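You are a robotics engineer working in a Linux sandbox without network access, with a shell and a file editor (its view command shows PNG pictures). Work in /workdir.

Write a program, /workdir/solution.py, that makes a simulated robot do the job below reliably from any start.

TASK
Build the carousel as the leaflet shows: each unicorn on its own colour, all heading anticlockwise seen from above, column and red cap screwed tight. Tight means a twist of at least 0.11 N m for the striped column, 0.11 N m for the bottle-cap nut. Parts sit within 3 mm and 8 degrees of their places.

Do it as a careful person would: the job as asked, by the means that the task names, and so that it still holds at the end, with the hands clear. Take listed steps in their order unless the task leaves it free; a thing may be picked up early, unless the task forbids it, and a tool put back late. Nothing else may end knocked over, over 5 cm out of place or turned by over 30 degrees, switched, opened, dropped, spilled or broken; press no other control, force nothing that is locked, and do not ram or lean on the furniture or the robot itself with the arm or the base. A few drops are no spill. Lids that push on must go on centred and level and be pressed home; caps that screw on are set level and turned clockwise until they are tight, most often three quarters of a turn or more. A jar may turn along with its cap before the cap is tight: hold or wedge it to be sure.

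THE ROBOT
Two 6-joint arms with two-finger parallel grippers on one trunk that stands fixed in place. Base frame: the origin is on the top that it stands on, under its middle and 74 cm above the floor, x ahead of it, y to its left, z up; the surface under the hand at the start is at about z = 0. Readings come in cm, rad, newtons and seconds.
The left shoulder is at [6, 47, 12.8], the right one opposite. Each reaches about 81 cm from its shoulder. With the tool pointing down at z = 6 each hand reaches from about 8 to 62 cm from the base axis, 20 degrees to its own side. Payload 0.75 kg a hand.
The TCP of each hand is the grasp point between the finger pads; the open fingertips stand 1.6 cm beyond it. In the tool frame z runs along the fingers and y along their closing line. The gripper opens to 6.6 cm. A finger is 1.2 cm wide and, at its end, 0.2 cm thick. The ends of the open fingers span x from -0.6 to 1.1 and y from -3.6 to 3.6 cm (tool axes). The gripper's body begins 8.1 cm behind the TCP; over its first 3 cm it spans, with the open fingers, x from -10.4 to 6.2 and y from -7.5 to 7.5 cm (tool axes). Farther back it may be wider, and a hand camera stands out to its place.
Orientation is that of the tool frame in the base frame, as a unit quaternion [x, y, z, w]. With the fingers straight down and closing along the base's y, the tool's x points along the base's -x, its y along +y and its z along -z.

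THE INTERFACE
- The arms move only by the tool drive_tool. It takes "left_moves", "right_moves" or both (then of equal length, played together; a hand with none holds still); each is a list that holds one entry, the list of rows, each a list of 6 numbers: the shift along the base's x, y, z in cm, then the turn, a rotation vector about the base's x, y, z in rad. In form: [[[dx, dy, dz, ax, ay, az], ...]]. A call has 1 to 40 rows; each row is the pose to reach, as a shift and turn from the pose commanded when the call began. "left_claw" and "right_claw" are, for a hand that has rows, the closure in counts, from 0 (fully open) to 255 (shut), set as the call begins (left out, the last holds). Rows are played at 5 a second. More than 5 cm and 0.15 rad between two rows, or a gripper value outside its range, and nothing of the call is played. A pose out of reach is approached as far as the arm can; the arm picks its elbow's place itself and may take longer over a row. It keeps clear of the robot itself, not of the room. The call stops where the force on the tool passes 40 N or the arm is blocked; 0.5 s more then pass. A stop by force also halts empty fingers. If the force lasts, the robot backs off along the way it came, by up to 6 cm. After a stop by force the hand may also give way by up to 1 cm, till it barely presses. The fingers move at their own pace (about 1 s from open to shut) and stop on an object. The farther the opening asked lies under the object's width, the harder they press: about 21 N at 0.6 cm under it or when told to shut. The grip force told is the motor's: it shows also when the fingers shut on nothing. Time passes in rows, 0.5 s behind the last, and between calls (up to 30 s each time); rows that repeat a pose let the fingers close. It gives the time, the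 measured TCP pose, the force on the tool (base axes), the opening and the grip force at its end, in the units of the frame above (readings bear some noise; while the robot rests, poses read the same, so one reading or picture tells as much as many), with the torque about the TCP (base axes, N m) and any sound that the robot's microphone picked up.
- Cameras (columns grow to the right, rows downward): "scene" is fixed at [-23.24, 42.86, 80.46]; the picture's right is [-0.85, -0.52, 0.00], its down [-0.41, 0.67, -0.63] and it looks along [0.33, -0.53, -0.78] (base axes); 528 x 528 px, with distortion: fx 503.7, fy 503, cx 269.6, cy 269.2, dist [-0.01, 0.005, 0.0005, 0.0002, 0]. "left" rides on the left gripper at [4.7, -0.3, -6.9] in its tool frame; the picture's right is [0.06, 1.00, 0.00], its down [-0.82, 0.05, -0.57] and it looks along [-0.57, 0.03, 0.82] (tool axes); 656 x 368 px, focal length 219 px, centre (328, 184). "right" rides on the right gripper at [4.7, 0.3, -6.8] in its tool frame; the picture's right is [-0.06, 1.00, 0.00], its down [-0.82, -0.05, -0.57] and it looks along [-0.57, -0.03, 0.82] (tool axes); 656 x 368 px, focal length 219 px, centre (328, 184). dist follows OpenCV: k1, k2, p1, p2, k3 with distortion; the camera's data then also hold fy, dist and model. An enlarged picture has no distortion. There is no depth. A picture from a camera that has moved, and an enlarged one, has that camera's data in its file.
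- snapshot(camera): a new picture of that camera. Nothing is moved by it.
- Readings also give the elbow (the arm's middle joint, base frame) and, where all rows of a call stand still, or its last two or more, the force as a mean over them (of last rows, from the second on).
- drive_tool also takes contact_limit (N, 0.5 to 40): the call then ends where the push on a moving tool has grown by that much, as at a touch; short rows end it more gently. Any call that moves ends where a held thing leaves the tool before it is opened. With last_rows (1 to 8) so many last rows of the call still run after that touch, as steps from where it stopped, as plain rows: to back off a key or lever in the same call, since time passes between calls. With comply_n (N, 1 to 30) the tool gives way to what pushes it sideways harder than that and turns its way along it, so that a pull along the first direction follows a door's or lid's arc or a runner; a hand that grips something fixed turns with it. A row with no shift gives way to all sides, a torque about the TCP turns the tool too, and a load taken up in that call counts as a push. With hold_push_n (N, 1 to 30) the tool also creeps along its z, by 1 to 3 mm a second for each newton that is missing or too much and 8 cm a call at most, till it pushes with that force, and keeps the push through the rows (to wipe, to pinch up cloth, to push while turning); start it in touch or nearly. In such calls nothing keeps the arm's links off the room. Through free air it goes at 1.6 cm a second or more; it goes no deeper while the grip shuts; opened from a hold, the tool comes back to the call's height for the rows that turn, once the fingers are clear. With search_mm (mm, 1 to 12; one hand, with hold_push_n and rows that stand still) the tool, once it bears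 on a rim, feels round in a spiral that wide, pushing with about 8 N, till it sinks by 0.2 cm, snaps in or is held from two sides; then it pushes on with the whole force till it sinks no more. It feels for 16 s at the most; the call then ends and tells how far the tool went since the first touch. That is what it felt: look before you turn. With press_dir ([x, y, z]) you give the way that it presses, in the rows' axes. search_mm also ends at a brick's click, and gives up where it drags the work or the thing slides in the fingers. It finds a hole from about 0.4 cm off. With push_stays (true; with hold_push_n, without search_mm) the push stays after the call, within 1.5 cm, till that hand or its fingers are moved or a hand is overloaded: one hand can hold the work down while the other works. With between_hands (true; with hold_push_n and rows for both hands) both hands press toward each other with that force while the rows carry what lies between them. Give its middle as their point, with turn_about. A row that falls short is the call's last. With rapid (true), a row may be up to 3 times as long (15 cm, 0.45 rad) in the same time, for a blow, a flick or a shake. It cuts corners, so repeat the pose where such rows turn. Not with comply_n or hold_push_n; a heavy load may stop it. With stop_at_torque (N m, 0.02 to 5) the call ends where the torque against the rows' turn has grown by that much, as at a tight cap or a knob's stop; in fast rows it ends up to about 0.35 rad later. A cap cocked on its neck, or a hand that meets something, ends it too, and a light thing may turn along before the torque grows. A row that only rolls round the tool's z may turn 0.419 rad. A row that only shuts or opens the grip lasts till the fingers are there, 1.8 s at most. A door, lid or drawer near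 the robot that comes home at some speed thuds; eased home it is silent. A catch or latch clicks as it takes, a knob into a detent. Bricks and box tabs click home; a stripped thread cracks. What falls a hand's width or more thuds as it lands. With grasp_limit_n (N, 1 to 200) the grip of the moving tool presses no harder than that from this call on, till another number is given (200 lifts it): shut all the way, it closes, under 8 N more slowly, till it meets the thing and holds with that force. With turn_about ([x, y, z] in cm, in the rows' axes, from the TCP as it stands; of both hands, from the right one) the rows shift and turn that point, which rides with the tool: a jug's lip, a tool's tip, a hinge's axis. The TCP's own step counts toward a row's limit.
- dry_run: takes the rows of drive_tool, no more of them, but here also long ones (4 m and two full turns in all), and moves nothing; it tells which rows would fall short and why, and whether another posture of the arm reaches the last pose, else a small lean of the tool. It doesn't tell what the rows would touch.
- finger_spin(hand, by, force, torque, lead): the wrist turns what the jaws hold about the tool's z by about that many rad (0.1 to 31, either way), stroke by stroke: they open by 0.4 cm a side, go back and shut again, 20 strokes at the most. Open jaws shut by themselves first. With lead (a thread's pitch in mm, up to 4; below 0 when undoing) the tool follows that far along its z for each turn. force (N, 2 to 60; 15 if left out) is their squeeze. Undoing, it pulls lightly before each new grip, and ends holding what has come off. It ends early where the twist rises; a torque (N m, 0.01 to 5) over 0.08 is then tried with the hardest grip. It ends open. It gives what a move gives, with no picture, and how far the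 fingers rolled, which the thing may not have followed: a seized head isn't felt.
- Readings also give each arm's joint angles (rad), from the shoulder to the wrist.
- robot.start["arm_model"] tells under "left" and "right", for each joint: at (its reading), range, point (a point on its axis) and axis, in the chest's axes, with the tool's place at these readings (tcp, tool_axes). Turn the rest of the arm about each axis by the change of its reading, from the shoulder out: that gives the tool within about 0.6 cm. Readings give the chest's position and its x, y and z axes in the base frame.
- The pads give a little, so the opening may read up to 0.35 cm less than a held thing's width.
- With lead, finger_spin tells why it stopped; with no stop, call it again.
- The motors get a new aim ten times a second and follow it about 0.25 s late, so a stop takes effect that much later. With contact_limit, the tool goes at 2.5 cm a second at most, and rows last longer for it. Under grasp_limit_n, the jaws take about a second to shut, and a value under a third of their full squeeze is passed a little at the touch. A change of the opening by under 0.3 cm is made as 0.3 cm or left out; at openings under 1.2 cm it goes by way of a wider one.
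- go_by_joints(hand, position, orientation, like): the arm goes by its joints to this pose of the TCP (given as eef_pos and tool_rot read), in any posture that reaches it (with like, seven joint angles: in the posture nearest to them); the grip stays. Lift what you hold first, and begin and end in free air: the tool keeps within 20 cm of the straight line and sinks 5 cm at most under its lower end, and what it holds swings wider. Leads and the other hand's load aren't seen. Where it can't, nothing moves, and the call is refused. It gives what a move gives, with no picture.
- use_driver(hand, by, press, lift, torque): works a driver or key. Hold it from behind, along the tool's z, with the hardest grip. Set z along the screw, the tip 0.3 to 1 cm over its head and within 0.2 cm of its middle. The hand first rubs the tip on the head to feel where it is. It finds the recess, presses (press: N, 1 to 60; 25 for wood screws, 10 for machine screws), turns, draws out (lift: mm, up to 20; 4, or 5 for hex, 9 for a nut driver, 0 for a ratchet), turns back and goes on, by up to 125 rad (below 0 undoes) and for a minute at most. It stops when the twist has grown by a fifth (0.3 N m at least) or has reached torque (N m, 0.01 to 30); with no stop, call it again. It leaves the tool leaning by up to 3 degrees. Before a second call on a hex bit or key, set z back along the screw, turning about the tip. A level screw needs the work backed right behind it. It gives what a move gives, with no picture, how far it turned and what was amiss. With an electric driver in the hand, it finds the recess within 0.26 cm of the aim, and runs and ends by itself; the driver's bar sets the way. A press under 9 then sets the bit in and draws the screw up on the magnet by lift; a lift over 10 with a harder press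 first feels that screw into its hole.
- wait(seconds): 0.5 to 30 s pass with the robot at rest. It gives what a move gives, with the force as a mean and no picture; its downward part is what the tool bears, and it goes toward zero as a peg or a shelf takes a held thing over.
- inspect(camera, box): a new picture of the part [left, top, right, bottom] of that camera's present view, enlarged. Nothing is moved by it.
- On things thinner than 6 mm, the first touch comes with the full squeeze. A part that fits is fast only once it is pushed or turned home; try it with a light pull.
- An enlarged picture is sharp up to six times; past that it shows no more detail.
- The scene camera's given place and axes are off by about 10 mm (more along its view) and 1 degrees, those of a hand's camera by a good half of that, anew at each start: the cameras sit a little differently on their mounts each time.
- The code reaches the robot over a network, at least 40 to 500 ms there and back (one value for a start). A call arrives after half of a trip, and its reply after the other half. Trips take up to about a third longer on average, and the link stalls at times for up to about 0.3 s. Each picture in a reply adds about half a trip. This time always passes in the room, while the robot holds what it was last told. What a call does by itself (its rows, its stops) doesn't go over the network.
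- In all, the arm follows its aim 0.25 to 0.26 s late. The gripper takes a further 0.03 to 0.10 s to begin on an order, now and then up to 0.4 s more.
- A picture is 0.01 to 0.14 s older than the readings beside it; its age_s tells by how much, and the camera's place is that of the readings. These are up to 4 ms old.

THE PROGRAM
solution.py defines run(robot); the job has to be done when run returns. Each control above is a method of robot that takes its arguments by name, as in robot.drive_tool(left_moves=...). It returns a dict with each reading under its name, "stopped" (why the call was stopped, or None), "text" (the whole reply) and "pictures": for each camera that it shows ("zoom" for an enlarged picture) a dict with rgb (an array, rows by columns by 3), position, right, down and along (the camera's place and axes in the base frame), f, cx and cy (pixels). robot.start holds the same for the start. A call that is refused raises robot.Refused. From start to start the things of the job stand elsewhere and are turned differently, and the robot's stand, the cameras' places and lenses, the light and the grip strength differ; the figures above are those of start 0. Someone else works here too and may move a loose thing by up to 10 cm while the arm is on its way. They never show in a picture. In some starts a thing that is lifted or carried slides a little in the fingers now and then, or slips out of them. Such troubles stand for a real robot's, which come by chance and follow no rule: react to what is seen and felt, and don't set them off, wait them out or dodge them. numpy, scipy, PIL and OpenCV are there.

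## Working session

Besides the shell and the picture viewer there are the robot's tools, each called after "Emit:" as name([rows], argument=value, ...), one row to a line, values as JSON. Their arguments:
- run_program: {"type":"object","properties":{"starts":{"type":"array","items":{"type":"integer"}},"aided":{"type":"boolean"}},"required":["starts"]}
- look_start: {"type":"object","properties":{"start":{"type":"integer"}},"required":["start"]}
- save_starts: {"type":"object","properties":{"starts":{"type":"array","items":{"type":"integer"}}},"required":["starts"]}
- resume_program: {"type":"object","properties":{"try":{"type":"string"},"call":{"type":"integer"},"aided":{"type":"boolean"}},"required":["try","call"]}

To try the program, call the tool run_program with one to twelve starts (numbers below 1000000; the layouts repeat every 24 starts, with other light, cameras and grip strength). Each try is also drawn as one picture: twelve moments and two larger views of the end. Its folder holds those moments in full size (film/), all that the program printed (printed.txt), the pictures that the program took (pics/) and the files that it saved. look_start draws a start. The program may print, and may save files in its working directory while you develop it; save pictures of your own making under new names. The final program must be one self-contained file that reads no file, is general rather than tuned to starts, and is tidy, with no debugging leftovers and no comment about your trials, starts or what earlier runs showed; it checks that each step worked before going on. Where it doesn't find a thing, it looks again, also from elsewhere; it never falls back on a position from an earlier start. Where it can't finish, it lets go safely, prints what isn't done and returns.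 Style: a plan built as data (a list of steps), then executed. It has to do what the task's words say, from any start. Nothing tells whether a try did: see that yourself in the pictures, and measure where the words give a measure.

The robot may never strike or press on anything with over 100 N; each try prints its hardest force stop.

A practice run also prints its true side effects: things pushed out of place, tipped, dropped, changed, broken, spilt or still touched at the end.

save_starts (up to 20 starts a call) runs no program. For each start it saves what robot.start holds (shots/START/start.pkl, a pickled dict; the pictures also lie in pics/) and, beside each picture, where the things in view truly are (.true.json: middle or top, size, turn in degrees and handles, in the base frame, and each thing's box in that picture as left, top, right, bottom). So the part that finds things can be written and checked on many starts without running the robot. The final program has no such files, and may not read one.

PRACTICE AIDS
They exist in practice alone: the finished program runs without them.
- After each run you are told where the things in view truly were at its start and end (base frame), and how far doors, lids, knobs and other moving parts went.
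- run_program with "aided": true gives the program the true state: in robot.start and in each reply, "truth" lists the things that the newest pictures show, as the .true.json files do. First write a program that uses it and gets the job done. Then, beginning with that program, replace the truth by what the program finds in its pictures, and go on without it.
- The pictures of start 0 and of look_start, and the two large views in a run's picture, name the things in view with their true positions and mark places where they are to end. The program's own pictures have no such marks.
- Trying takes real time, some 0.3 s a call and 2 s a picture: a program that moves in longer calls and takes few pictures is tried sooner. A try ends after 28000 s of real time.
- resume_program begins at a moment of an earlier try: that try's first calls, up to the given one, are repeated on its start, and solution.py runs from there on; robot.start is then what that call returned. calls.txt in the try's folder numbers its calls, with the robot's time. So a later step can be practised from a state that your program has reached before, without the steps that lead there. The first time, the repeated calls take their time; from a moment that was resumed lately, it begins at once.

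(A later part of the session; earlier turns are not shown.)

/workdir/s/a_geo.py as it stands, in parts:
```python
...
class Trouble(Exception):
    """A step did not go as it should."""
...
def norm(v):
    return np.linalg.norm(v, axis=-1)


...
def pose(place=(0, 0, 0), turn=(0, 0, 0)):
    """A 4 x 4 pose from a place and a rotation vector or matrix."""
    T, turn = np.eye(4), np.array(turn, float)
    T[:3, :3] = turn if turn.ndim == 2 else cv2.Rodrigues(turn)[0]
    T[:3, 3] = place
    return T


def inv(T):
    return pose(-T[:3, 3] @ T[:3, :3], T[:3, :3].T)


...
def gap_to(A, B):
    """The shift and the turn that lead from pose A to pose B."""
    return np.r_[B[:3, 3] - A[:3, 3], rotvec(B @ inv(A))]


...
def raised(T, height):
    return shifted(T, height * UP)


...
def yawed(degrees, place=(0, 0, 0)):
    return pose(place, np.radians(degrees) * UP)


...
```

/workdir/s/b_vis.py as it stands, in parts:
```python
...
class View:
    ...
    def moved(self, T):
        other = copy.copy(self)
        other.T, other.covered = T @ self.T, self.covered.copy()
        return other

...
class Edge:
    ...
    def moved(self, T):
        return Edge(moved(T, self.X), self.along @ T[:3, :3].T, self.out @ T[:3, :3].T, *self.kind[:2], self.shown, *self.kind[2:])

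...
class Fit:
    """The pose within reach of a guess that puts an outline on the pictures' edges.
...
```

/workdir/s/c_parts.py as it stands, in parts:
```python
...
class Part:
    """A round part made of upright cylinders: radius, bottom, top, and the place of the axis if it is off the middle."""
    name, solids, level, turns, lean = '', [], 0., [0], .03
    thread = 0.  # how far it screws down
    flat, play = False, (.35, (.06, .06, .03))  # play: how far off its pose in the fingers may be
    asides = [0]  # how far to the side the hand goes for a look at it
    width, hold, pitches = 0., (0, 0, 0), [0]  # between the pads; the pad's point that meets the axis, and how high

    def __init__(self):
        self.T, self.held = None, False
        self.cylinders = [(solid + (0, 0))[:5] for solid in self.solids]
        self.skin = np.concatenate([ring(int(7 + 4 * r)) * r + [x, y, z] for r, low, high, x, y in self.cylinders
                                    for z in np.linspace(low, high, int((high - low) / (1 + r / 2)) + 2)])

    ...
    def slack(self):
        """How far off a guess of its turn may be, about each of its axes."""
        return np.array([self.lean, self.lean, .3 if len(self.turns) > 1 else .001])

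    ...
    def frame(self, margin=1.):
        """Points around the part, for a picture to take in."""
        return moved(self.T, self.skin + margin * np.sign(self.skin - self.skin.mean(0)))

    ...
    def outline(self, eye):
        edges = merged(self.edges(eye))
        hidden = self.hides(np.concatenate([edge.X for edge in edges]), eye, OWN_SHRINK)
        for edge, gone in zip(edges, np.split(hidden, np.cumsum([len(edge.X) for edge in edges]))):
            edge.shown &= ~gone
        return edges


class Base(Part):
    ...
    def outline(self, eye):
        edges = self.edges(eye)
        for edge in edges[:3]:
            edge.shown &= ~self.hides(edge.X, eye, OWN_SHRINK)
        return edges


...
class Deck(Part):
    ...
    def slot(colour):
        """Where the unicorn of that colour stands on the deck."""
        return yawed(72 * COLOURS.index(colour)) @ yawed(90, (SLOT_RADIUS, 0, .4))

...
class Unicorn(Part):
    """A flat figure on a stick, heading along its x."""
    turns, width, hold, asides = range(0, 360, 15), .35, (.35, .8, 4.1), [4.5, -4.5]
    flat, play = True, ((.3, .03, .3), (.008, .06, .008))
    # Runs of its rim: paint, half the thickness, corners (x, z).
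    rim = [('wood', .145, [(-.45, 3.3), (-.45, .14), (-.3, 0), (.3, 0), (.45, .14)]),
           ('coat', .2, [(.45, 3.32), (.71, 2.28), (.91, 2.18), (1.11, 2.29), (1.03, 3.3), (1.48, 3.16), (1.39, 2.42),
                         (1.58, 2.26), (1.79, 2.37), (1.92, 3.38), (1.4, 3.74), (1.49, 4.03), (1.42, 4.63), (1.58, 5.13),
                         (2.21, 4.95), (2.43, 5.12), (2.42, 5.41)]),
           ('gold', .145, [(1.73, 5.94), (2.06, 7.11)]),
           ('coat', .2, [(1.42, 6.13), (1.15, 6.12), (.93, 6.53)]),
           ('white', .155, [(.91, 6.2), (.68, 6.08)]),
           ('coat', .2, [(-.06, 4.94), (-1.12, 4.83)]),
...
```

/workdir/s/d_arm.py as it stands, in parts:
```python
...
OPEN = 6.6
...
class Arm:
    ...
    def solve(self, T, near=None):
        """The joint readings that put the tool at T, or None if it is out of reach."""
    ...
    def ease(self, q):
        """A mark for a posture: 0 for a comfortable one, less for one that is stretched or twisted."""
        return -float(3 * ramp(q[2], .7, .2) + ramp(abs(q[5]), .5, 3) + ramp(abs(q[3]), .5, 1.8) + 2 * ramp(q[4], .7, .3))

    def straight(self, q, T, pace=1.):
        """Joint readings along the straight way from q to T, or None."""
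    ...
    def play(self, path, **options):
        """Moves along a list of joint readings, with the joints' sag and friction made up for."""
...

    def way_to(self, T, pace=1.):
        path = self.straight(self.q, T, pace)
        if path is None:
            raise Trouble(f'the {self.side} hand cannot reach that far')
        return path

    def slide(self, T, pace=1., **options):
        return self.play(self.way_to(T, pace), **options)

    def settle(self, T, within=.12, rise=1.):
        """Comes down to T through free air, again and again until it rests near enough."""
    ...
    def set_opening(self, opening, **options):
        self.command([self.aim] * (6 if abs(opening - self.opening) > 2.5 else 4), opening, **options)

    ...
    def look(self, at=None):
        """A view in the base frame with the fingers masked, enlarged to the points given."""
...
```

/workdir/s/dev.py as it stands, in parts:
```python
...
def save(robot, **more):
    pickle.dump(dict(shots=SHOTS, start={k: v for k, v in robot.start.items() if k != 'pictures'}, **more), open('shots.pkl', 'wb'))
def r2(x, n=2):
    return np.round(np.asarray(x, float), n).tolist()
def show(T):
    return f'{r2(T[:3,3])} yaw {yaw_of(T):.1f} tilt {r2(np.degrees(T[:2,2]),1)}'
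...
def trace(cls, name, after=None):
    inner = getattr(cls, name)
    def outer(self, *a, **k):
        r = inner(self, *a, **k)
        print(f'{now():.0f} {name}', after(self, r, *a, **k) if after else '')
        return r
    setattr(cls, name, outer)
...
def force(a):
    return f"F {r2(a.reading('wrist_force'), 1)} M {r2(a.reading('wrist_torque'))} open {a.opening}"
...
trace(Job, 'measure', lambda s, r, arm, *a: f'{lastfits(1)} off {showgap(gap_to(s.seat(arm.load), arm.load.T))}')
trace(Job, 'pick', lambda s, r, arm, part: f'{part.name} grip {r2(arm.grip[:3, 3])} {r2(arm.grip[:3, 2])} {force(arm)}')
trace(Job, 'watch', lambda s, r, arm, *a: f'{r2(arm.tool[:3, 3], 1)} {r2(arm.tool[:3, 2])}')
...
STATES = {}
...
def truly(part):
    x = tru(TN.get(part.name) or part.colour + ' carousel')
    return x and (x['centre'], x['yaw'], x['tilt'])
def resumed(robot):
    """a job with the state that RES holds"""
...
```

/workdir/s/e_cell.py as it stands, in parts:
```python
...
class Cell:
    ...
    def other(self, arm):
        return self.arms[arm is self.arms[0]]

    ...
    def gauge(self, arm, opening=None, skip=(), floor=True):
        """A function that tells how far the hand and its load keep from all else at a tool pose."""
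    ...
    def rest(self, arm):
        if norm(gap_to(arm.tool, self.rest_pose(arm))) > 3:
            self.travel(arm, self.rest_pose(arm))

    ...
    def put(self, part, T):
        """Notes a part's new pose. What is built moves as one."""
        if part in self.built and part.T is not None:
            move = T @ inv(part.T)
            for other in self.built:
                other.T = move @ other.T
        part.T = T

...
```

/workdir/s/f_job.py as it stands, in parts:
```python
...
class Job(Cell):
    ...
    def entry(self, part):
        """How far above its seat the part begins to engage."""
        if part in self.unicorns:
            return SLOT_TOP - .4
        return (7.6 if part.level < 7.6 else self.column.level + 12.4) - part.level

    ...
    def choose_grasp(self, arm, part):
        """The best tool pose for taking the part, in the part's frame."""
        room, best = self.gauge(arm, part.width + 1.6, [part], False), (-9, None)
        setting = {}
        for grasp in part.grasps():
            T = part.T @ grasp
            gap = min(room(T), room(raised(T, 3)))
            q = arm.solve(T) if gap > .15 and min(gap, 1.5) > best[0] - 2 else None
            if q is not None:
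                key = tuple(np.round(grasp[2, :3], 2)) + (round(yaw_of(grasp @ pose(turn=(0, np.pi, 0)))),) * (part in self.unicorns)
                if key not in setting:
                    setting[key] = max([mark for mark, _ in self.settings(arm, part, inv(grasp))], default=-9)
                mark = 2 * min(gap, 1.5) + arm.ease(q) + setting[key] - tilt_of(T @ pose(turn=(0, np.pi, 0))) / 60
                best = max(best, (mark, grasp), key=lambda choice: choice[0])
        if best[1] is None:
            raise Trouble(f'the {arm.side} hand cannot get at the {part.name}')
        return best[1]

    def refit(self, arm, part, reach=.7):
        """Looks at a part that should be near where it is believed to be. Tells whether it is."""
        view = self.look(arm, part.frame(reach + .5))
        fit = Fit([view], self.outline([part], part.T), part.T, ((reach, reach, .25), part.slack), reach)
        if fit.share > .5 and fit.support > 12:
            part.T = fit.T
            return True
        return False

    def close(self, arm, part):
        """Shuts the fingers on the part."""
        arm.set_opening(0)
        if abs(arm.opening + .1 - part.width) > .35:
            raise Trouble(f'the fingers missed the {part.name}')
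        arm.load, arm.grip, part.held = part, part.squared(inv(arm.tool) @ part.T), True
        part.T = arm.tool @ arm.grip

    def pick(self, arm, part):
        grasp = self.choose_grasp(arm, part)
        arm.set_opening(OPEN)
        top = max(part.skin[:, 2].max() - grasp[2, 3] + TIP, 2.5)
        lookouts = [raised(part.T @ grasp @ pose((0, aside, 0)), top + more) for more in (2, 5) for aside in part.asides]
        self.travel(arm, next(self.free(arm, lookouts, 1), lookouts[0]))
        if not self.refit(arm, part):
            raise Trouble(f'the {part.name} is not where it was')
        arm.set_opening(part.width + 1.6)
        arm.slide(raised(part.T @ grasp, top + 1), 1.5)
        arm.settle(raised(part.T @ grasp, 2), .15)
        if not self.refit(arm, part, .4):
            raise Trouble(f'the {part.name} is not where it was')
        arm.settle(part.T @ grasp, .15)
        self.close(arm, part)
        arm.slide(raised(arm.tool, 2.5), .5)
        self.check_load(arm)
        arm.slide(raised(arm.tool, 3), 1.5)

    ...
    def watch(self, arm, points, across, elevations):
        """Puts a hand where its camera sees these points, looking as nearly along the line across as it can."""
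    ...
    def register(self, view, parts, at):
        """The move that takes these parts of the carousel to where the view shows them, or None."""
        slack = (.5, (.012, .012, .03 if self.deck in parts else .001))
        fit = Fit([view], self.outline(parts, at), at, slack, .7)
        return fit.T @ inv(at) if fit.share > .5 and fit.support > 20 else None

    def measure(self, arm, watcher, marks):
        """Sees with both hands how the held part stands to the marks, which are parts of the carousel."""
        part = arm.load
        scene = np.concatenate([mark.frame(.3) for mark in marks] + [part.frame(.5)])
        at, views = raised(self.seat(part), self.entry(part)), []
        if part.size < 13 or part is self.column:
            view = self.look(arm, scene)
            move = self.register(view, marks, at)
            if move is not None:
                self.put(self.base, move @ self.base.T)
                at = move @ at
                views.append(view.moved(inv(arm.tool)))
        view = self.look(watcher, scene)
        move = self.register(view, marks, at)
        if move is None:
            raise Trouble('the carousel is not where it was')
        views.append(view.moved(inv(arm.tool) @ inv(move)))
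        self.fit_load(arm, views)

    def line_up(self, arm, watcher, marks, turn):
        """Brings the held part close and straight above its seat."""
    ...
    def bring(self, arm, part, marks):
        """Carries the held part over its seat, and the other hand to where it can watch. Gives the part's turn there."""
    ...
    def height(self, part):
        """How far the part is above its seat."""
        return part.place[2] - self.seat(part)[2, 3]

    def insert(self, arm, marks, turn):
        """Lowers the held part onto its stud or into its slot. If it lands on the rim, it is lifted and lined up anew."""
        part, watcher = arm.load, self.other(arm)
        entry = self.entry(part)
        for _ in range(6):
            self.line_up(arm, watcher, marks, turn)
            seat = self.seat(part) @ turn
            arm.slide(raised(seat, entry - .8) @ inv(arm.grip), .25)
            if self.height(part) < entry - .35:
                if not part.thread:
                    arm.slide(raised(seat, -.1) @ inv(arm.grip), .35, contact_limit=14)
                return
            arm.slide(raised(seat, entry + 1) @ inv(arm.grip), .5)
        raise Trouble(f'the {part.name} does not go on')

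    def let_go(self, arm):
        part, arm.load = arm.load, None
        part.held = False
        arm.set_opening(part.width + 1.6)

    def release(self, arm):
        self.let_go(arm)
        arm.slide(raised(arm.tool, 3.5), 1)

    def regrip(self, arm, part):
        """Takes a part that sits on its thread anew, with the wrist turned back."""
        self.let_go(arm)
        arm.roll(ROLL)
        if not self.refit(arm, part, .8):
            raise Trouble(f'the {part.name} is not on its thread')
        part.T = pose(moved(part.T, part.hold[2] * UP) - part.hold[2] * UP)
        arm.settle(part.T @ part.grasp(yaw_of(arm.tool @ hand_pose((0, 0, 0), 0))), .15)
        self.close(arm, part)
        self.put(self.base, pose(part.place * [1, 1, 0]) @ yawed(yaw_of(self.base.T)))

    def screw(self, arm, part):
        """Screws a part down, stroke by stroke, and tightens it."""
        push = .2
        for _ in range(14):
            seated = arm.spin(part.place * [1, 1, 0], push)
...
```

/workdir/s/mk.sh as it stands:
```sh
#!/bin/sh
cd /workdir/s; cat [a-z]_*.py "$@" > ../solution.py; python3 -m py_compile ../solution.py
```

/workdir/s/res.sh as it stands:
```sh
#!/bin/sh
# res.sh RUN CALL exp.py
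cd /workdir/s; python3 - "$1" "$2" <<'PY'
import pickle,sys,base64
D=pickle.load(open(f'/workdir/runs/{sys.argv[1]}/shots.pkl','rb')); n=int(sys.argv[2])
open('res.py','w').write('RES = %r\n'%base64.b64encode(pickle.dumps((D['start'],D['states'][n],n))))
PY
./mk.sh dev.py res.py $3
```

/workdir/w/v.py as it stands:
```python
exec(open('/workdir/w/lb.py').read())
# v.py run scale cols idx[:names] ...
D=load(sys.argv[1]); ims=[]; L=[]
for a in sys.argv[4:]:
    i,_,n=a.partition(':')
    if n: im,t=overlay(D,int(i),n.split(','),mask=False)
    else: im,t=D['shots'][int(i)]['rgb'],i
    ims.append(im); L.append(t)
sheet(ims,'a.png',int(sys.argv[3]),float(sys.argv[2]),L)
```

View /workdir/w/a.png

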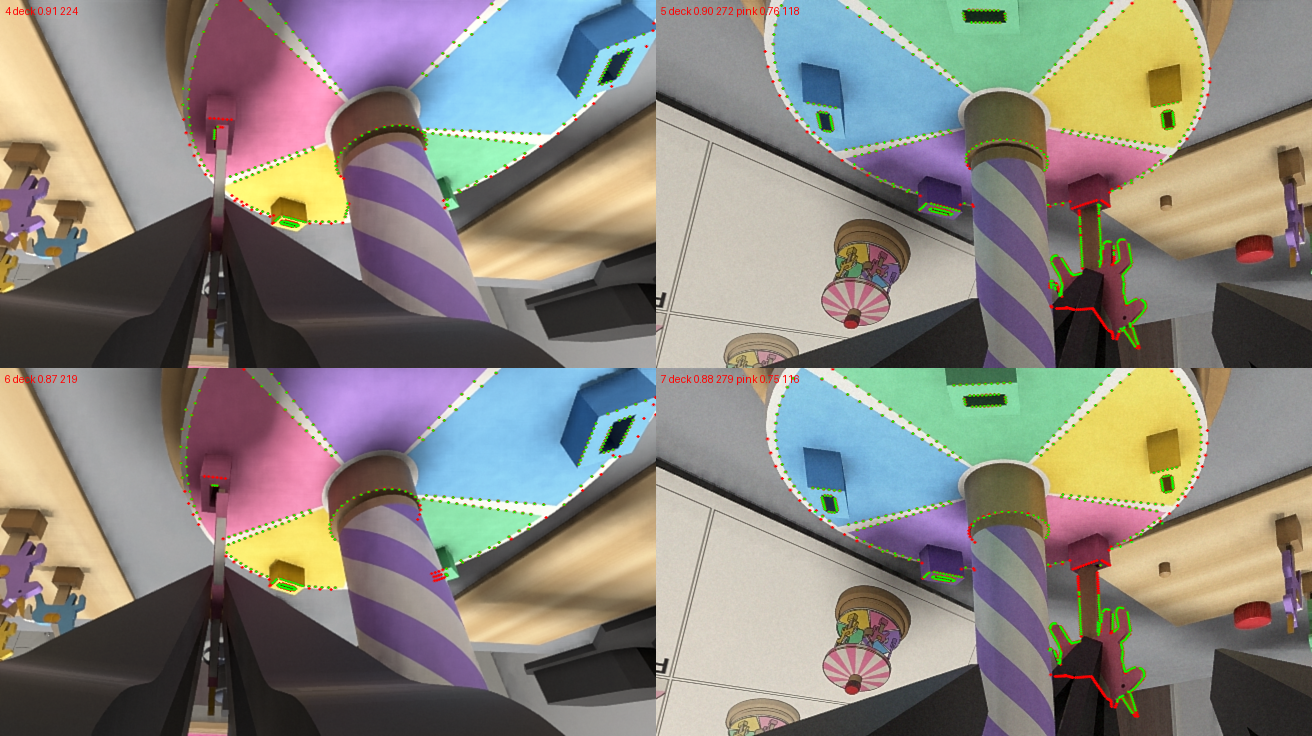

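```bash
cd /workdir/s; python3 - <<'E'
s=open('d_arm.py').read()
s=s.replace("""    def slide(self, T, pace=1., **options):
        return self.play(self.way_to(T, pace), **options)
""","""    def slide(self, T, pace=1., **options):
        return self.play(self.way_to(T, pace), **options)
""")
a=s.index("    def way_to("); b=s.index("    def slide(")
s=s[:a]+'''    def way_to(self, *poses, pace=1.):
        path = [self.q]
        for T in poses:
            leg = self.straight(path[-1], T, pace)
            if leg is None:
                raise Trouble(f'the {self.side} hand cannot reach that far')
            path += leg
        return path[1:]

'''+s[b:]
s=s.replace("self.play(self.way_to(T, pace), **options)","self.play(self.way_to(T, pace=pace), **options)")
open('d_arm.py','w').write(s)
E
cat > exp11.py <<'E'
def local(c, part):
    d = inv(c.seat(part)) @ part.T
    return f'{r2(d[:3, 3] * 10, 1)}'
def run(robot):
    c, robot = resumed(robot)
    import builtins, io, contextlib
    try:
        arm, w = c.arms
        part = c.unicorns[0]
        marks = [c.deck]
        e = c.entry(part)
        for x, y in ((0, .15), (0, .25), (0, -.15), (0, -.25), (.15, .1), (-.15, -.1), (.3, 0), (-.3, 0), (0, 0)):
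            seat = c.seat(part) @ pose((x, y, 0))
            at = lambda y, z, x=0: seat @ pose((x, y, e + z)) @ inv(arm.grip)
            with contextlib.redirect_stdout(io.StringIO()):
                arm.settle(at(0, .5), .1)
            a = local(c, part)
            arm.play(arm.way_to(at(0, -.15), at(.3, -.2), at(-.3, -.25), at(.3, -.3), at(0, -.35), at(0, -.8), pace=.2))
            b = local(c, part)
            c.look(w, c.deck.frame())
            print(x, y, 'hover', a, 'read', b, force(arm), truly(part), truly(c.deck))
            arm.slide(raised(seat, e + 1.2) @ inv(arm.grip), .4)
            with contextlib.redirect_stdout(io.StringIO()):
                c.measure(arm, w, marks)
    except Exception:
        traceback.print_exc()
    save(robot, states=STATES)
E
./res.sh 034_start5 258 exp11.py
```

```text
(no output)
```

Emit:
resume_program(try="034_start5", call=258, aided=true)

```text
start 5: the program ran to its end; ended at 768 s after 64 calls; force stops 0; side effects: uc pink is still touched; picture: runs/036_start5/film.png
truly, at the start (base frame, cm): carousel base middle [20.3, -2.3, 3.8], turned -42.0 degrees; wooden spacer middle [17.1, 22.8, 1.3], turned -81.0 degrees; carousel deck middle [4.9, -23.8, 1.6], turned 95.0 degrees; pink carousel unicorn middle [7.9, 24.0, 4.2], turned -90.0 degrees; yellow carousel unicorn middle [1.9, 24.0, 4.2], turned -90.0 degrees; green carousel unicorn middle [13.9, 24.0, 4.2], turned -90.0 degrees; blue carousel unicorn middle [7.9, 15.0, 4.2], turned -90.0 degrees; purple carousel unicorn middle [13.9, 15.0, 4.2], turned -90.0 degrees; striped canopy middle [22.2, -27.0, 3.0], turned 89.0 degrees; striped column middle [22.0, 15.0, 6.8], turned 90.0 degrees; bottle-cap nut middle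 [19.3, 27.7, 1.3], turned 121.0 degrees; carousel leaflet middle [45.5, -6.5, 13.3], turned -96.0 degrees; rider board middle [12.5, 19.5, 1.1], turned -90.0 degrees; canopy board middle [13.4, -26.9, 0.3], turned -91.0 degrees
truly, at the end (base frame, cm): carousel base middle [20.4, -2.4, 3.8], turned -43.0 degrees; carousel deck middle [20.3, -2.4, 5.4], turned 178.0 degrees; pink carousel unicorn middle [20.6, 3.2, 10.6], turned 179.0 degrees; yellow carousel unicorn middle [1.8, 24.1, 4.2], turned -90.0 degrees; green carousel unicorn middle [13.8, 24.2, 4.2], turned -90.0 degrees; blue carousel unicorn middle [7.9, 15.1, 4.2], turned -90.0 degrees; purple carousel unicorn middle [13.9, 15.2, 4.2], turned -90.0 degrees; striped canopy middle [22.2, -27.0, 3.0], turned 89.0 degrees; striped column middle [20.4, -2.4, 12.7], turned -6.0 degrees; bottle-cap nut middle [19.1, 27.9, 1.3], turned 122.0 degrees; rider board middle [12.3, 19.7, 1.1], turned -90.0 degrees; canopy board middle [13.4, -26.9, 0.3], turned -91.0 degrees; carousel leaflet middle [45.5, -6.5, 13.3], turned -96.0 degrees
0 0.15 hover [-0.1, 1.6, 17.0] read [1.7, -0.6, 1.0] F [-4.0, 7.5, -4.4] M [-0.2, -0.29, 0.08] open 0.19 ([20.5, 3.1, 8.5], 179.0, 1) ([20.4, -2.5, 5.4], 179.0, 0)
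0 0.25 hover [0.4, 2.2, 18.4] read [-0.3, 1.1, 0.5] F [-5.0, 10.4, -4.5] M [-0.24, -0.31, 0.1] open 0.19 ([20.5, 3.0, 8.4], 180.0, 1) ([20.3, -2.5, 5.4], 179.0, 0)
0 -0.15 hover [-0.5, -1.1, 16.3] read [-0.5, -1.7, 3.8] F [-0.4, 0.0, -0.8] M [-0.14, -0.23, 0.06] open 0.19 ([20.6, 3.2, 8.7], 179.0, 0) ([20.4, -2.4, 5.4], 178.0, 0)
0 -0.25 hover [-0.0, -2.5, 15.7] read [-0.1, -2.1, 5.5] F [-4.5, 4.9, -3.3] M [-0.39, -0.28, 0.19] open 0.19 ([20.5, 3.4, 8.9], 179.0, 1) ([20.4, -2.3, 5.4], 179.0, 0)
0.15 0.1 hover [0.8, 1.0, 18.6] read [2.2, 1.1, 2.2] F [0.2, 0.2, -2.7] M [-0.08, -0.27, 0.06] open 0.19 ([20.3, 3.2, 8.5], 179.0, 0) ([20.4, -2.4, 5.4], -179.0, 0)
-0.15 -0.1 hover [-1.0, -1.0, 15.6] read [-1.3, -0.8, 5.0] F [1.7, -3.2, 0.5] M [0.05, -0.12, 0.01] open 0.19 ([20.4, 3.3, 8.8], -178.0, 0) ([20.4, -2.4, 5.4], -179.0, 0)
0.3 0 hover [2.6, 0.0, 16.0] read [3.1, 2.0, 8.6] F [5.3, -6.0, 7.4] M [0.11, 0.09, 0.04] open 0.19 ([20.0, 3.1, 9.2], -179.0, 0) ([20.3, -2.4, 5.4], -179.0, 4)
-0.3 0 hover [-3.1, -0.2, 16.2] read [-2.8, 0.6, 4.7] F [-0.1, 1.3, -2.7] M [-0.17, 0.0, 0.11] open 0.19 ([20.6, 3.1, 8.8], -179.0, 0) ([20.3, -2.4, 5.4], 178.0, 0)
0 0 hover [0.2, -0.0, 15.9] read [-0.4, 0.5, 4.3] F [0.9, -0.5, -1.3] M [-0.06, -0.22, 0.09] open 0.19 ([20.6, 3.1, 8.7], 178.0, 0) ([20.3, -2.4, 5.4], 178.0, 0)
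```

```bash
cd /workdir/s; python3 - <<'E'
s=open('c_parts.py').read()
s=s.replace("""    asides = [0]  # how far""","""    feel = [(0, -.8)]  # its way in: to the side and up from where it begins to engage
    asides = [0]  # how far""")
s=s.replace("""    # Runs of its rim:""","""    feel = [(0, -.15), (.3, -.2), (-.3, -.25), (.3, -.3), (0, -.35), (0, -1.05)]
    # Runs of its rim:""")
open('c_parts.py','w').write(s)

s=open('f_job.py').read()
s=s.replace('''        """The best tool pose for taking the part, in the part's frame."""''','''        """The best tool pose for taking the part, in the part's frame, after a mark for how good it is."""''')
s=s.replace("""        if best[1] is None:
            raise Trouble(f'the {arm.side} hand cannot get at the {part.name}')
        return best[1]
""","""        return best

    def choose(self, parts):
        \"\"\"The mark, hand, part and grasp with which one of these parts is best brought to its seat.\"\"\"
        choices = [(mark, arm, part, grasp) for arm in self.arms for part in parts if norm(part.place - arm.shoulder) < 70
                   for mark, grasp in [self.choose_grasp(arm, part)]]
        return max(choices, key=lambda choice: choice[0], default=(-9, None, None, None))
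""")
s=s.replace("""    def pick(self, arm, part):
        grasp = self.choose_grasp(arm, part)
        arm.set_opening(OPEN)""","""    def take(self, arm, part, grasp):
        \"\"\"Brings the fingers round the part, looking at it on the way, and shuts them.\"\"\"
        arm.set_opening(OPEN)""")
s=s.replace("""        self.close(arm, part)
        arm.slide(raised(arm.tool, 2.5), .5)""","""        self.close(arm, part)

    def lift(self, arm):
        arm.slide(raised(arm.tool, 2.5), .5)""")
s=s.replace("""        if fit.share > .5 and fit.support > 12:
            part.T = fit.T
""","""        if fit.share > .5 and fit.support > 12:
            part.T = fit.T
""")
s=s.replace("""        scene = np.concatenate([mark.frame(.3) for mark in marks] + [part.frame(.5)])
        at, views = raised(self.seat(part), self.entry(part)), []
""","""        at, views = raised(self.seat(part), self.entry(part)), []
        scene = np.concatenate([mark.frame(.3) for mark in marks])
        scene = np.r_[scene[scene[:, 2] > at[2, 3] - 9], part.frame(.5)]
""")
a=s.index("    def insert("); b=s.index("    def let_go")
s=s[:a]+'''    def insert(self, arm, marks, turn):
        """Lowers the held part onto its stud or into its slot. If it lands on the rim, it is lifted and lined up anew."""
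        part, watcher = arm.load, self.other(arm)
        entry = self.entry(part)
        for _ in range(6):
            self.line_up(arm, watcher, marks, turn)
            seat = self.seat(part) @ turn
            arm.play(arm.way_to(*(seat @ pose((0, y, entry + z)) @ inv(arm.grip) for y, z in part.feel), pace=.22))
            if self.height(part) < entry + part.feel[-1][1] + .45:
                if not part.thread and not part.flat:
                    arm.slide(raised(seat, -.1) @ inv(arm.grip), .35, contact_limit=14)
                return
            arm.slide(raised(seat, entry + 1) @ inv(arm.grip), .5)
        raise Trouble(f'the {part.name} does not go on')

    def turn_deck(self, arm, waiting):
        """Turns the deck by the unicorn in the hand, so that the slot of one that is waiting gets easy to serve."""
        part, deck, choices = arm.load, self.deck.T, []
        hold, room = raised(self.seat(part), .4) @ inv(arm.grip), self.gauge(arm, 2, [self.deck, *self.unicorns], False)
        for way in (-1, 1):
            q, path = arm.q, []
            for angle in range(0, 100, 4):
                move = deck @ yawed(way * angle) @ inv(deck)
                q = arm.solve(move @ hold, q)
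                if q is None or room(move @ hold) < .4 or arm.solve(raised(move @ hold, 4), q) is None:
                    break
                path.append(q)
                if angle % 12 == 0:
                    self.put(self.deck, move @ deck)
                    arm.load, part.T = None, self.seat(part)
                    choices.append((self.choose(waiting)[0] + arm.ease(q) / 3 - angle / 300, move, list(path)))
                    arm.load = part
        self.put(self.deck, deck)
        if choices:
            _, move, path = max(choices, key=lambda choice: choice[0])
            arm.play(path)
            self.put(self.deck, move @ deck)

'''+s[b:]
s+='''
    def marks(self, part):
        """The parts of the carousel by which the seat of this one is found."""
        if part in self.unicorns:
            return [self.deck]
        return {self.column: [self.base, self.deck], self.canopy: [self.deck, self.column],
                self.cap: [self.canopy, self.column]}.get(part, [self.base])

    def check_seat(self, watcher, part):
        """Sees that a part that was let go sits where it belongs."""
        self.watch(watcher, moved(part.T, part.skin[::len(part.skin) // 12]), part.T[:3, 1], (25, 35, 15))
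        marks = self.marks(part)
        view = self.look(watcher, np.concatenate([seen.frame(.5) for seen in marks + [part]]))
        move = self.register(view, marks, part.T)
        if move is None:
            raise Trouble('the carousel is not where it was')
        self.put(self.base, move @ self.base.T)
        seat = move @ part.T
        fit = Fit([view], self.outline([part], seat), seat, ((.1, .1, .5), (.04, .04, part.slack[2] / 5)), .7)
        miss = gap_to(seat, fit.T)
        print('check', part.name, fit.share, fit.support, r2(miss))
        if fit.share < .5 or abs(miss[2]) > .22 or norm(miss[3:5]) > .1:
            raise Trouble(f'the {part.name} does not sit in its place')
        part.T = seat
        self.built.append(part)

    def put_on(self, parts):
        """Takes the best placed of these parts to its seat."""
        waiting = [part for part in parts if part not in self.built]
        mark, arm, part, grasp = self.choose(waiting)
        print('chose', part.name, arm.side, mark, r2(grasp[:3, 2]))
        if grasp is None:
            raise Trouble(f'no hand can get at the {waiting[0].name}')
        self.rest(self.other(arm))
        self.take(arm, part, grasp)
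        self.lift(arm)
        turn = self.bring(arm, part, self.marks(part))
        self.insert(arm, self.marks(part), turn)
        waiting.remove(part)
        if waiting:
            self.rest(self.other(arm))
            self.turn_deck(arm, waiting)
        self.release(arm)
        part.T = self.seat(part) @ turn
        self.rest(arm)
        self.check_seat(self.other(arm), part)
'''
open('f_job.py','w').write(s)
s=open('dev.py').read()
s=s.replace("trace(Job, 'pick', lambda s, r, arm, part:","trace(Job, 'take', lambda s, r, arm, part, g:")
s+='''trace(Job, 'turn_deck', lambda s, r, arm, *a: f'deck {show(s.deck.T)} {force(arm)}')
trace(Job, 'check_seat', lambda s, r, arm, part: f'{truly(part)} deck {truly(s.deck)} {show(s.deck.T)}')
'''
open('dev.py','w').write(s)
E
cat > exp12.py <<'E'
def run(robot):
    c, robot = resumed(robot)
    try:
        for k in range(5):
            c.put_on(c.unicorns)
            mark(c, 'unicorn')
    except Exception:
        traceback.print_exc()
    save(robot, states=STATES)
E
./res.sh 029_start5 233 exp12.py
```

```text
(no output)
```

Emit:
resume_program(try="029_start5", call=233, aided=true)

```text
start 5: the program ran to its end; ended at 672 s after 38 calls; force stops 0; side effects: none; picture: runs/037_start5/film.png
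truly, at the start (base frame, cm): carousel base middle [20.3, -2.3, 3.8], turned -42.0 degrees; wooden spacer middle [17.1, 22.8, 1.3], turned -81.0 degrees; carousel deck middle [4.9, -23.8, 1.6], turned 95.0 degrees; pink carousel unicorn middle [7.9, 24.0, 4.2], turned -90.0 degrees; yellow carousel unicorn middle [1.9, 24.0, 4.2], turned -90.0 degrees; green carousel unicorn middle [13.9, 24.0, 4.2], turned -90.0 degrees; blue carousel unicorn middle [7.9, 15.0, 4.2], turned -90.0 degrees; purple carousel unicorn middle [13.9, 15.0, 4.2], turned -90.0 degrees; striped canopy middle [22.2, -27.0, 3.0], turned 89.0 degrees; striped column middle [22.0, 15.0, 6.8], turned 90.0 degrees; bottle-cap nut middle [19.3, 27.7, 1.3], turned 121.0 degrees; carousel leaflet middle [45.5, -6.5, 13.3], turned -96.0 degrees; rider board middle [12.5, 19.5, 1.1], turned -90.0 degrees; canopy board middle [13.4, -26.9, 0.3], turned -91.0 degrees
truly, at the end (base frame, cm): carousel base middle [20.4, -2.5, 3.8], turned -43.0 degrees; carousel deck middle [20.4, -2.5, 5.4], turned 166.0 degrees; pink carousel unicorn middle [7.8, 24.1, 4.2], turned -90.0 degrees; yellow carousel unicorn middle [15.7, 0.4, 8.3], turned -122.0 degrees; green carousel unicorn middle [13.8, 24.1, 4.2], turned -90.0 degrees; blue carousel unicorn middle [7.9, 15.1, 4.2], turned -90.0 degrees; purple carousel unicorn middle [13.9, 15.1, 4.2], turned -90.0 degrees; striped canopy middle [22.2, -27.0, 3.0], turned 89.0 degrees; striped column middle [20.4, -2.5, 12.7], turned -6.0 degrees; bottle-cap nut middle [19.1, 27.8, 1.3], turned 122.0 degrees; canopy board middle [13.4, -26.9, 0.3], turned -91.0 degrees; rider board middle [12.4, 19.6, 1.1], turned -90.0 degrees; carousel leaflet middle [45.5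, -6.5, 13.3], turned -96.0 degrees
chose yellow unicorn left 3.125727195042197 [-0.45, 0.0, -0.89]
584 refit yellow unicorn True [#0 sh 0.78 sup 139 d [0.27, 0.33, 0.13] [0.0, -1.6, 2.7]]
592 settle n1 [0.09, -0.07, 0.17] [-0.4, -0.0, -0.1]
592 refit yellow unicorn True [#1 sh 0.73 sup 103 d [0.03, 0.01, 0.07] [0.1, 0.0, -0.2]]
595 settle n1 [-0.12, -0.07, 0.03] [-0.4, 0.1, -0.0]
597 take yellow unicorn grip [-1.49, 0.0, 4.54] [0.45, -0.0, -0.89] F [0.2, 4.3, -0.2] M [-0.17, 0.01, -0.01] open 0.19
600 check_load [#2 sh 0.67 sup 58 d [-0.14, -0.01, 0.06] [-0.2, -0.3, -0.2]] part [1.51, 24.42, 3.16] yaw -89.8 tilt [-1.3, -0.2] true ([1.8, 24.1, 6.5], -90.0, 2)
609 check_load [#3 sh 0.70 sup 62 d [0.01, -0.01, 0.01] [-0.3, 0.5, -0.1]] part [14.91, -0.19, 7.62] yaw -109.7 tilt [-0.2, 0.3] true ([15.0, -0.6, 11.0], -109.0, 1)
612 settle n1 [0.02, -0.07, 0.4] [-0.5, 0.0, -0.0]
619 watch [0.8, -10.1, 16.2] [0.66, 0.45, -0.61]
619 register [#4 sh 0.87 sup 157 d [0.21, 0.11, 0.05] [-0.1, 0.6, -0.3]]
619 register [#5 sh 0.90 sup 307 d [0.05, -0.33, -0.31] [-0.3, -0.4, -0.1]]
619 measure [#4,5 sh 0.76 sup 190 d [-0.09, -0.01, 0.09] [-0.3, 0.2, -0.2]] off [-0.22, -0.22, 2.37] [-0.1, -1.0, 0.2]
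628 settle n3 [0.0, 0.0, 0.14] [-0.3, -0.0, 0.1]
628 register [#6 sh 0.90 sup 158 d [-0.01, -0.07, -0.01] [-0.1, 0.1, 0.0]]
628 register [#7 sh 0.89 sup 306 d [0.07, -0.24, -0.31] [-0.2, -0.5, -0.1]]
628 measure [#6,7 sh 0.74 sup 190 d [-0.01, -0.0, -0.03] [-0.3, -0.2, -0.2]] off [0.02, 0.03, 1.99] [-0.4, -0.1, 0.1]
643 settle n5 [-0.03, -0.01, 0.13] [0.0, 0.2, -0.1]
648 insert [0.05, 0.12, -0.06] [0.2, -0.1, 0.1] F [0.2, 3.2, -3.5] M [-0.33, 0.07, -0.09] open 0.19
658 turn_deck deck [20.34, -2.18, 4.34] yaw 76.3 tilt [0.3, 0.3] F [2.5, -22.2, 2.3] M [0.33, 0.13, 0.11] open 0.19
671 watch [19.7, -11.5, 17.3] [-0.24, 0.72, -0.65]
671 register [#8 sh 0.90 sup 256 d [0.22, 0.14, 0.15] [0.5, -0.6, -0.8]]
check yellow unicorn 0.6856028828585947 125.46391959906072 [0.24, 0.1, 0.25, 0.03, -0.01, -0.01]
Traceback (most recent call last):
  File "solution.py", line 1632, in run
    c.put_on(c.unicorns)
    ~~~~~~~~^^^^^^^^^^^^
  File "solution.py", line 1516, in put_on
    self.check_seat(self.other(arm), part)
    ~~~~~~~~~~~~~~~^^^^^^^^^^^^^^^^^^^^^^^
  File "solution.py", line 1556, in outer
    r = inner(self, *a, **k)
  File "solution.py", line 1493, in check_seat
    raise Trouble(f'the {part.name} does not sit in its place')
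<run_path>.Trouble: the yellow unicorn does not sit in its place
```

```bash
cd /workdir/w; python3 v.py 037_start5 1 2 6:deck 7:deck,yellow 8:deck,yellow 8 && ls -la a.png
```

```text
-rw-r--r-- 1 agent agent 1052987 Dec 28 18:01 a.png
```

View /workdir/w/a.png

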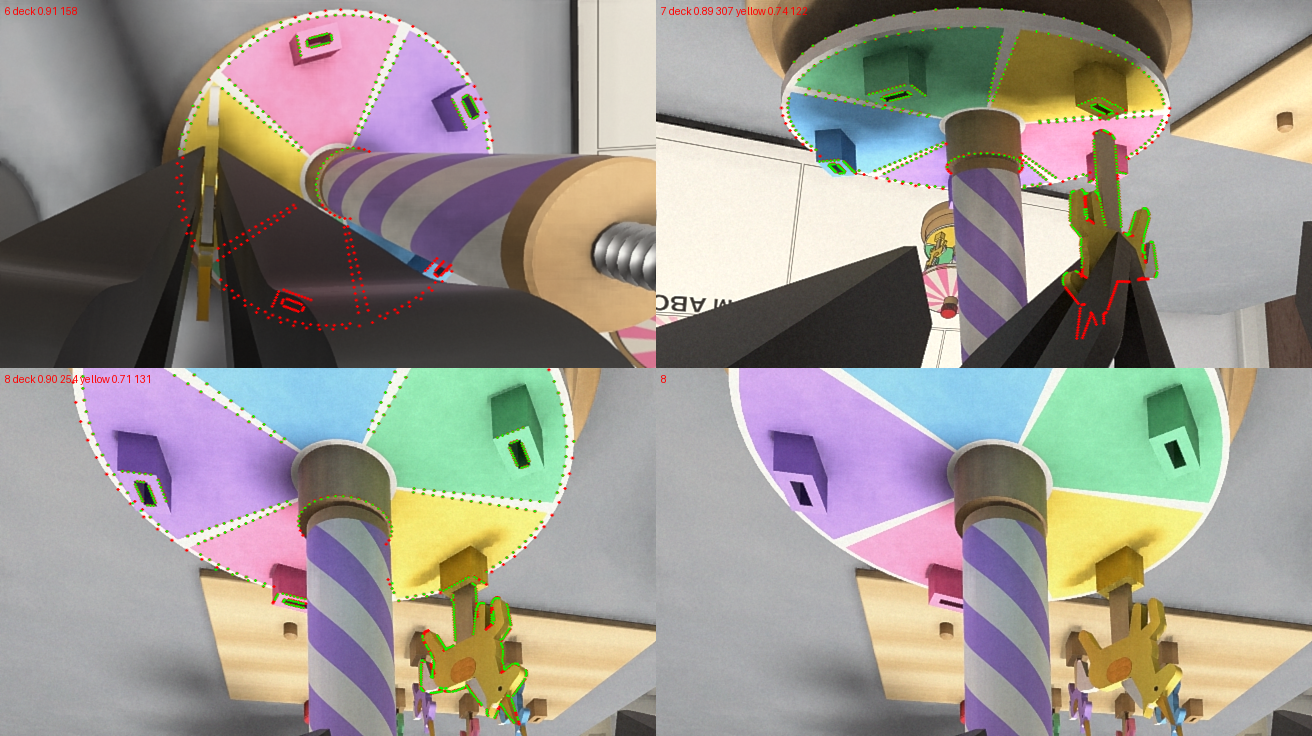

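```bash
cd /workdir/s; python3 - <<'E'
s=open('f_job.py').read()
s=s.replace("""        seat = move @ part.T
        fit = Fit""","""        seat = part.T = move @ part.T
        fit = Fit""")
s=s.replace("""        part.T = seat
        self.built.append(part)""","""        self.built.append(part)""")
open('f_job.py','w').write(s)
E
./res.sh 029_start5 233 exp12.py
```

```text
(no output)
```

Emit:
resume_program(try="029_start5", call=233, aided=true)

```text
start 5: the program ran to its end; ended at 949 s after 143 calls; force stops 0; side effects: none; picture: runs/038_start5/film.png
truly, at the start (base frame, cm): carousel base middle [20.3, -2.3, 3.8], turned -42.0 degrees; wooden spacer middle [17.1, 22.8, 1.3], turned -81.0 degrees; carousel deck middle [4.9, -23.8, 1.6], turned 95.0 degrees; pink carousel unicorn middle [7.9, 24.0, 4.2], turned -90.0 degrees; yellow carousel unicorn middle [1.9, 24.0, 4.2], turned -90.0 degrees; green carousel unicorn middle [13.9, 24.0, 4.2], turned -90.0 degrees; blue carousel unicorn middle [7.9, 15.0, 4.2], turned -90.0 degrees; purple carousel unicorn middle [13.9, 15.0, 4.2], turned -90.0 degrees; striped canopy middle [22.2, -27.0, 3.0], turned 89.0 degrees; striped column middle [22.0, 15.0, 6.8], turned 90.0 degrees; bottle-cap nut middle [19.3, 27.7, 1.3], turned 121.0 degrees; carousel leaflet middle [45.5, -6.5, 13.3], turned -96.0 degrees; rider board middle [12.5, 19.5, 1.1], turned -90.0 degrees; canopy board middle [13.4, -26.9, 0.3], turned -91.0 degrees
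truly, at the end (base frame, cm): carousel base middle [20.4, -2.5, 3.8], turned -43.0 degrees; carousel deck middle [20.4, -2.5, 5.4], turned -65.0 degrees; pink carousel unicorn middle [15.1, -5.0, 8.3], turned -65.0 degrees; yellow carousel unicorn middle [21.0, -7.8, 8.3], turned 7.0 degrees; green carousel unicorn middle [25.6, -3.4, 8.3], turned 79.0 degrees; blue carousel unicorn middle [7.9, 15.1, 4.2], turned -90.0 degrees; purple carousel unicorn middle [16.5, 1.6, 8.3], turned -132.0 degrees; striped canopy middle [22.2, -27.0, 3.0], turned 89.0 degrees; striped column middle [20.4, -2.5, 12.7], turned -6.0 degrees; bottle-cap nut middle [19.2, 27.7, 1.3], turned 121.0 degrees; rider board middle [12.4, 19.6, 1.1], turned -90.0 degrees; canopy board middle [13.4, -26.9, 0.3], turned -91.0 degrees; carousel leaflet middle [45.5, -6.5, 13.3], turned -96.0 degrees
 [-0.2, 0.3]
== unicorn: call 335 t 835
chose purple unicorn right 2.379108742269022 [-0.45, 0.0, -0.89]
849 refit purple unicorn True [#27 sh 0.69 sup 160 d [-0.04, 0.33, -0.3] [0.7, 1.6, -0.9]]
860 settle n2 [-0.06, -0.01, -0.02] [-0.1, -0.2, 0.2]
860 refit purple unicorn True [#28 sh 0.57 sup 113 d [0.01, -0.1, 0.07] [0.6, 0.2, 0.1]]
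866 settle n2 [0.05, -0.06, -0.25] [-0.2, 0.2, 0.0]
868 take purple unicorn grip [2.09, 0.0, 4.26] [-0.45, 0.0, -0.89] F [-0.8, -3.9, 0.9] M [-0.16, -0.04, 0.01] open 0.19
871 check_load [#29 sh 0.53 sup 71 d [-0.07, -0.01, 0.1] [0.1, 0.0, -0.1]] part [13.87, 14.97, 2.3] yaw -90.6 tilt [0.1, 0.4] true ([14.0, 15.0, 6.0], -91.0, 0)
884 check_load [#30 sh 0.44 sup 58 d [-0.1, -0.01, 0.12] [0.1, -0.2, -0.0]] part [24.53, 1.37, 7.48] yaw 131.5 tilt [0.1, -0.0] true ([24.9, 0.8, 11.1], 131.0, 1)
886 settle n1 [-0.11, 0.05, 0.23] [0.4, 0.2, 0.3]
891 watch [23.0, 14.9, 15.1] [0.1, -0.79, -0.6]
891 register [#31 sh 0.88 sup 192 d [-0.33, 0.3, 0.08] [0.0, 0.3, 0.4]]
891 register [#32 sh 0.80 sup 212 d [0.31, -0.23, 0.43] [-0.3, -0.6, 0.5]]
891 measure [#31,32 sh 0.13 sup 30 d [-0.11, -0.0, 0.12] [-0.1, 0.7, 0.0]] off [0.3, -0.33, 2.36] [0.5, 0.1, -0.2]
898 settle n2 [0.01, 0.04, 0.01] [0.1, 0.1, -0.1]
898 register [#33 sh 0.85 sup 169 d [0.01, 0.04, -0.0] [0.1, 0.0, 0.1]]
898 register [#34 sh 0.79 sup 209 d [0.31, -0.2, 0.44] [-0.3, -0.6, 0.5]]
898 measure [#33,34 sh 0.10 sup 25 d [-0.05, -0.0, 0.04] [-0.0, -0.0, 0.0]] off [-0.09, 0.12, 1.81] [0.8, 0.6, -0.5]
914 settle n5 [0.0, -0.03, -0.17] [-0.3, -0.0, -0.1]
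919 insert [0.0, 0.03, 0.29] [0.1, -0.2, 0.0] F [-1.1, -6.7, -1.3] M [0.08, 0.0, 0.04] open 0.19
932 turn_deck deck [20.23, -2.03, 4.25] yaw -150.2 tilt [0.1, 0.2] F [0.6, 10.8, -0.4] M [-0.28, -0.06, -0.12] open 0.19
948 watch [11.6, 10.2, 16.4] [0.35, -0.68, -0.64]
948 register [#35 sh 0.91 sup 221 d [0.44, 0.4, 0.26] [0.2, -0.5, -3.6]]
check purple unicorn 0.5537723644399031 155.32877295821487 [-0.09, 0.05, 0.3, -0.02, -0.0, 0.04]
Traceback (most recent call last):
  File "solution.py", line 1631, in run
    c.put_on(c.unicorns)
    ~~~~~~~~^^^^^^^^^^^^
  File "solution.py", line 1515, in put_on
    self.check_seat(self.other(arm), part)
    ~~~~~~~~~~~~~~~^^^^^^^^^^^^^^^^^^^^^^^
  File "solution.py", line 1555, in outer
    r = inner(self, *a, **k)
  File "solution.py", line 1493, in check_seat
    raise Trouble(f'the {part.name} does not sit in its place')
<run_path>.Trouble: the purple unicorn does not sit in its place
```

```bash
cd /workdir/w; grep -E "chose|check |turn_deck|insert|check_seat|==" ../runs/038_start5/printed.txt | cut -c1-220; python3 v.py 038_start5 1 2 32:deck,purple 33:deck 35:deck,purple 35:pink,yellow,green && ls -la a.png
```

```text
chose yellow unicorn left 3.125727195042197 [-0.45, 0.0, -0.89]
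637 insert [0.06, 0.04, -0.16] [0.4, 0.1, 0.2] F [0.0, -0.2, -2.6] M [-0.26, -0.03, -0.01] open 0.19
647 turn_deck deck [20.32, -2.11, 4.39] yaw 76.3 tilt [0.4, 0.3] F [0.5, 13.8, -5.0] M [-0.4, 0.07, -0.1] open 0.19
check yellow unicorn 0.7130533546309092 133.50468398541136 [0.03, 0.01, 0.05, 0.02, 0.0, -0.01]
662 check_seat ([15.7, 0.4, 8.3], -121.0, 1) deck ([20.4, -2.4, 5.4], 167.0, 0) [20.62, -2.09, 4.47] yaw 76.5 tilt [-0.4, -0.1]
== unicorn: call 267 t 662
chose pink unicorn left 3.069087354500312 [-0.45, 0.0, -0.89]
723 insert [-0.01, -0.02, 0.15] [0.1, 0.2, 0.1] F [0.3, -2.8, -0.6] M [0.05, 0.04, 0.03] open 0.19
730 turn_deck deck [20.47, -2.15, 4.46] yaw 65.4 tilt [0.5, 0.0] F [0.6, -5.5, -1.1] M [-0.03, -0.03, -0.06] open 0.19
check pink unicorn 0.7818397165948507 135.6986755010567 [0.06, -0.01, 0.04, -0.0, 0.0, -0.01]
746 check_seat ([22.8, 2.6, 8.3], 156.0, 0) deck ([20.4, -2.5, 5.4], 156.0, 0) [20.32, -2.1, 4.48] yaw 65.9 tilt [-0.2, -0.1]
== unicorn: call 301 t 746
chose green unicorn left 2.013864351403463 [0.45, 0.0, -0.89]
810 insert [-0.05, 0.0, 0.2] [0.1, 0.3, 0.1] F [-1.2, -2.1, -0.6] M [-0.02, -0.1, -0.04] open 0.19
820 turn_deck deck [20.38, -2.1, 4.31] yaw 114.8 tilt [-0.0, -0.4] F [-1.6, 16.2, -3.7] M [-0.21, -0.01, -0.11] open 0.19
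check green unicorn 0.8355153144680455 219.68605576760314 [0.05, 0.02, 0.02, -0.06, 0.0, -0.02]
835 check_seat ([19.4, -7.7, 8.3], -12.0, 5) deck ([20.4, -2.5, 5.4], -156.0, 0) [20.52, -2.34, 4.16] yaw 113.4 tilt [-0.2, 0.3]
== unicorn: call 335 t 835
chose purple unicorn right 2.379108742269022 [-0.45, 0.0, -0.89]
919 insert [0.0, 0.03, 0.29] [0.1, -0.2, 0.0] F [-1.1, -6.7, -1.3] M [0.08, 0.0, 0.04] open 0.19
932 turn_deck deck [20.23, -2.03, 4.25] yaw -150.2 tilt [0.1, 0.2] F [0.6, 10.8, -0.4] M [-0.28, -0.06, -0.12] open 0.19
check purple unicorn 0.5537723644399031 155.32877295821487 [-0.09, 0.05, 0.3, -0.02, -0.0, 0.04]
    self.check_seat(self.other(arm), part)
  File "solution.py", line 1493, in check_seat
-rw-r--r-- 1 agent agent 1025023 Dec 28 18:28 a.png
```

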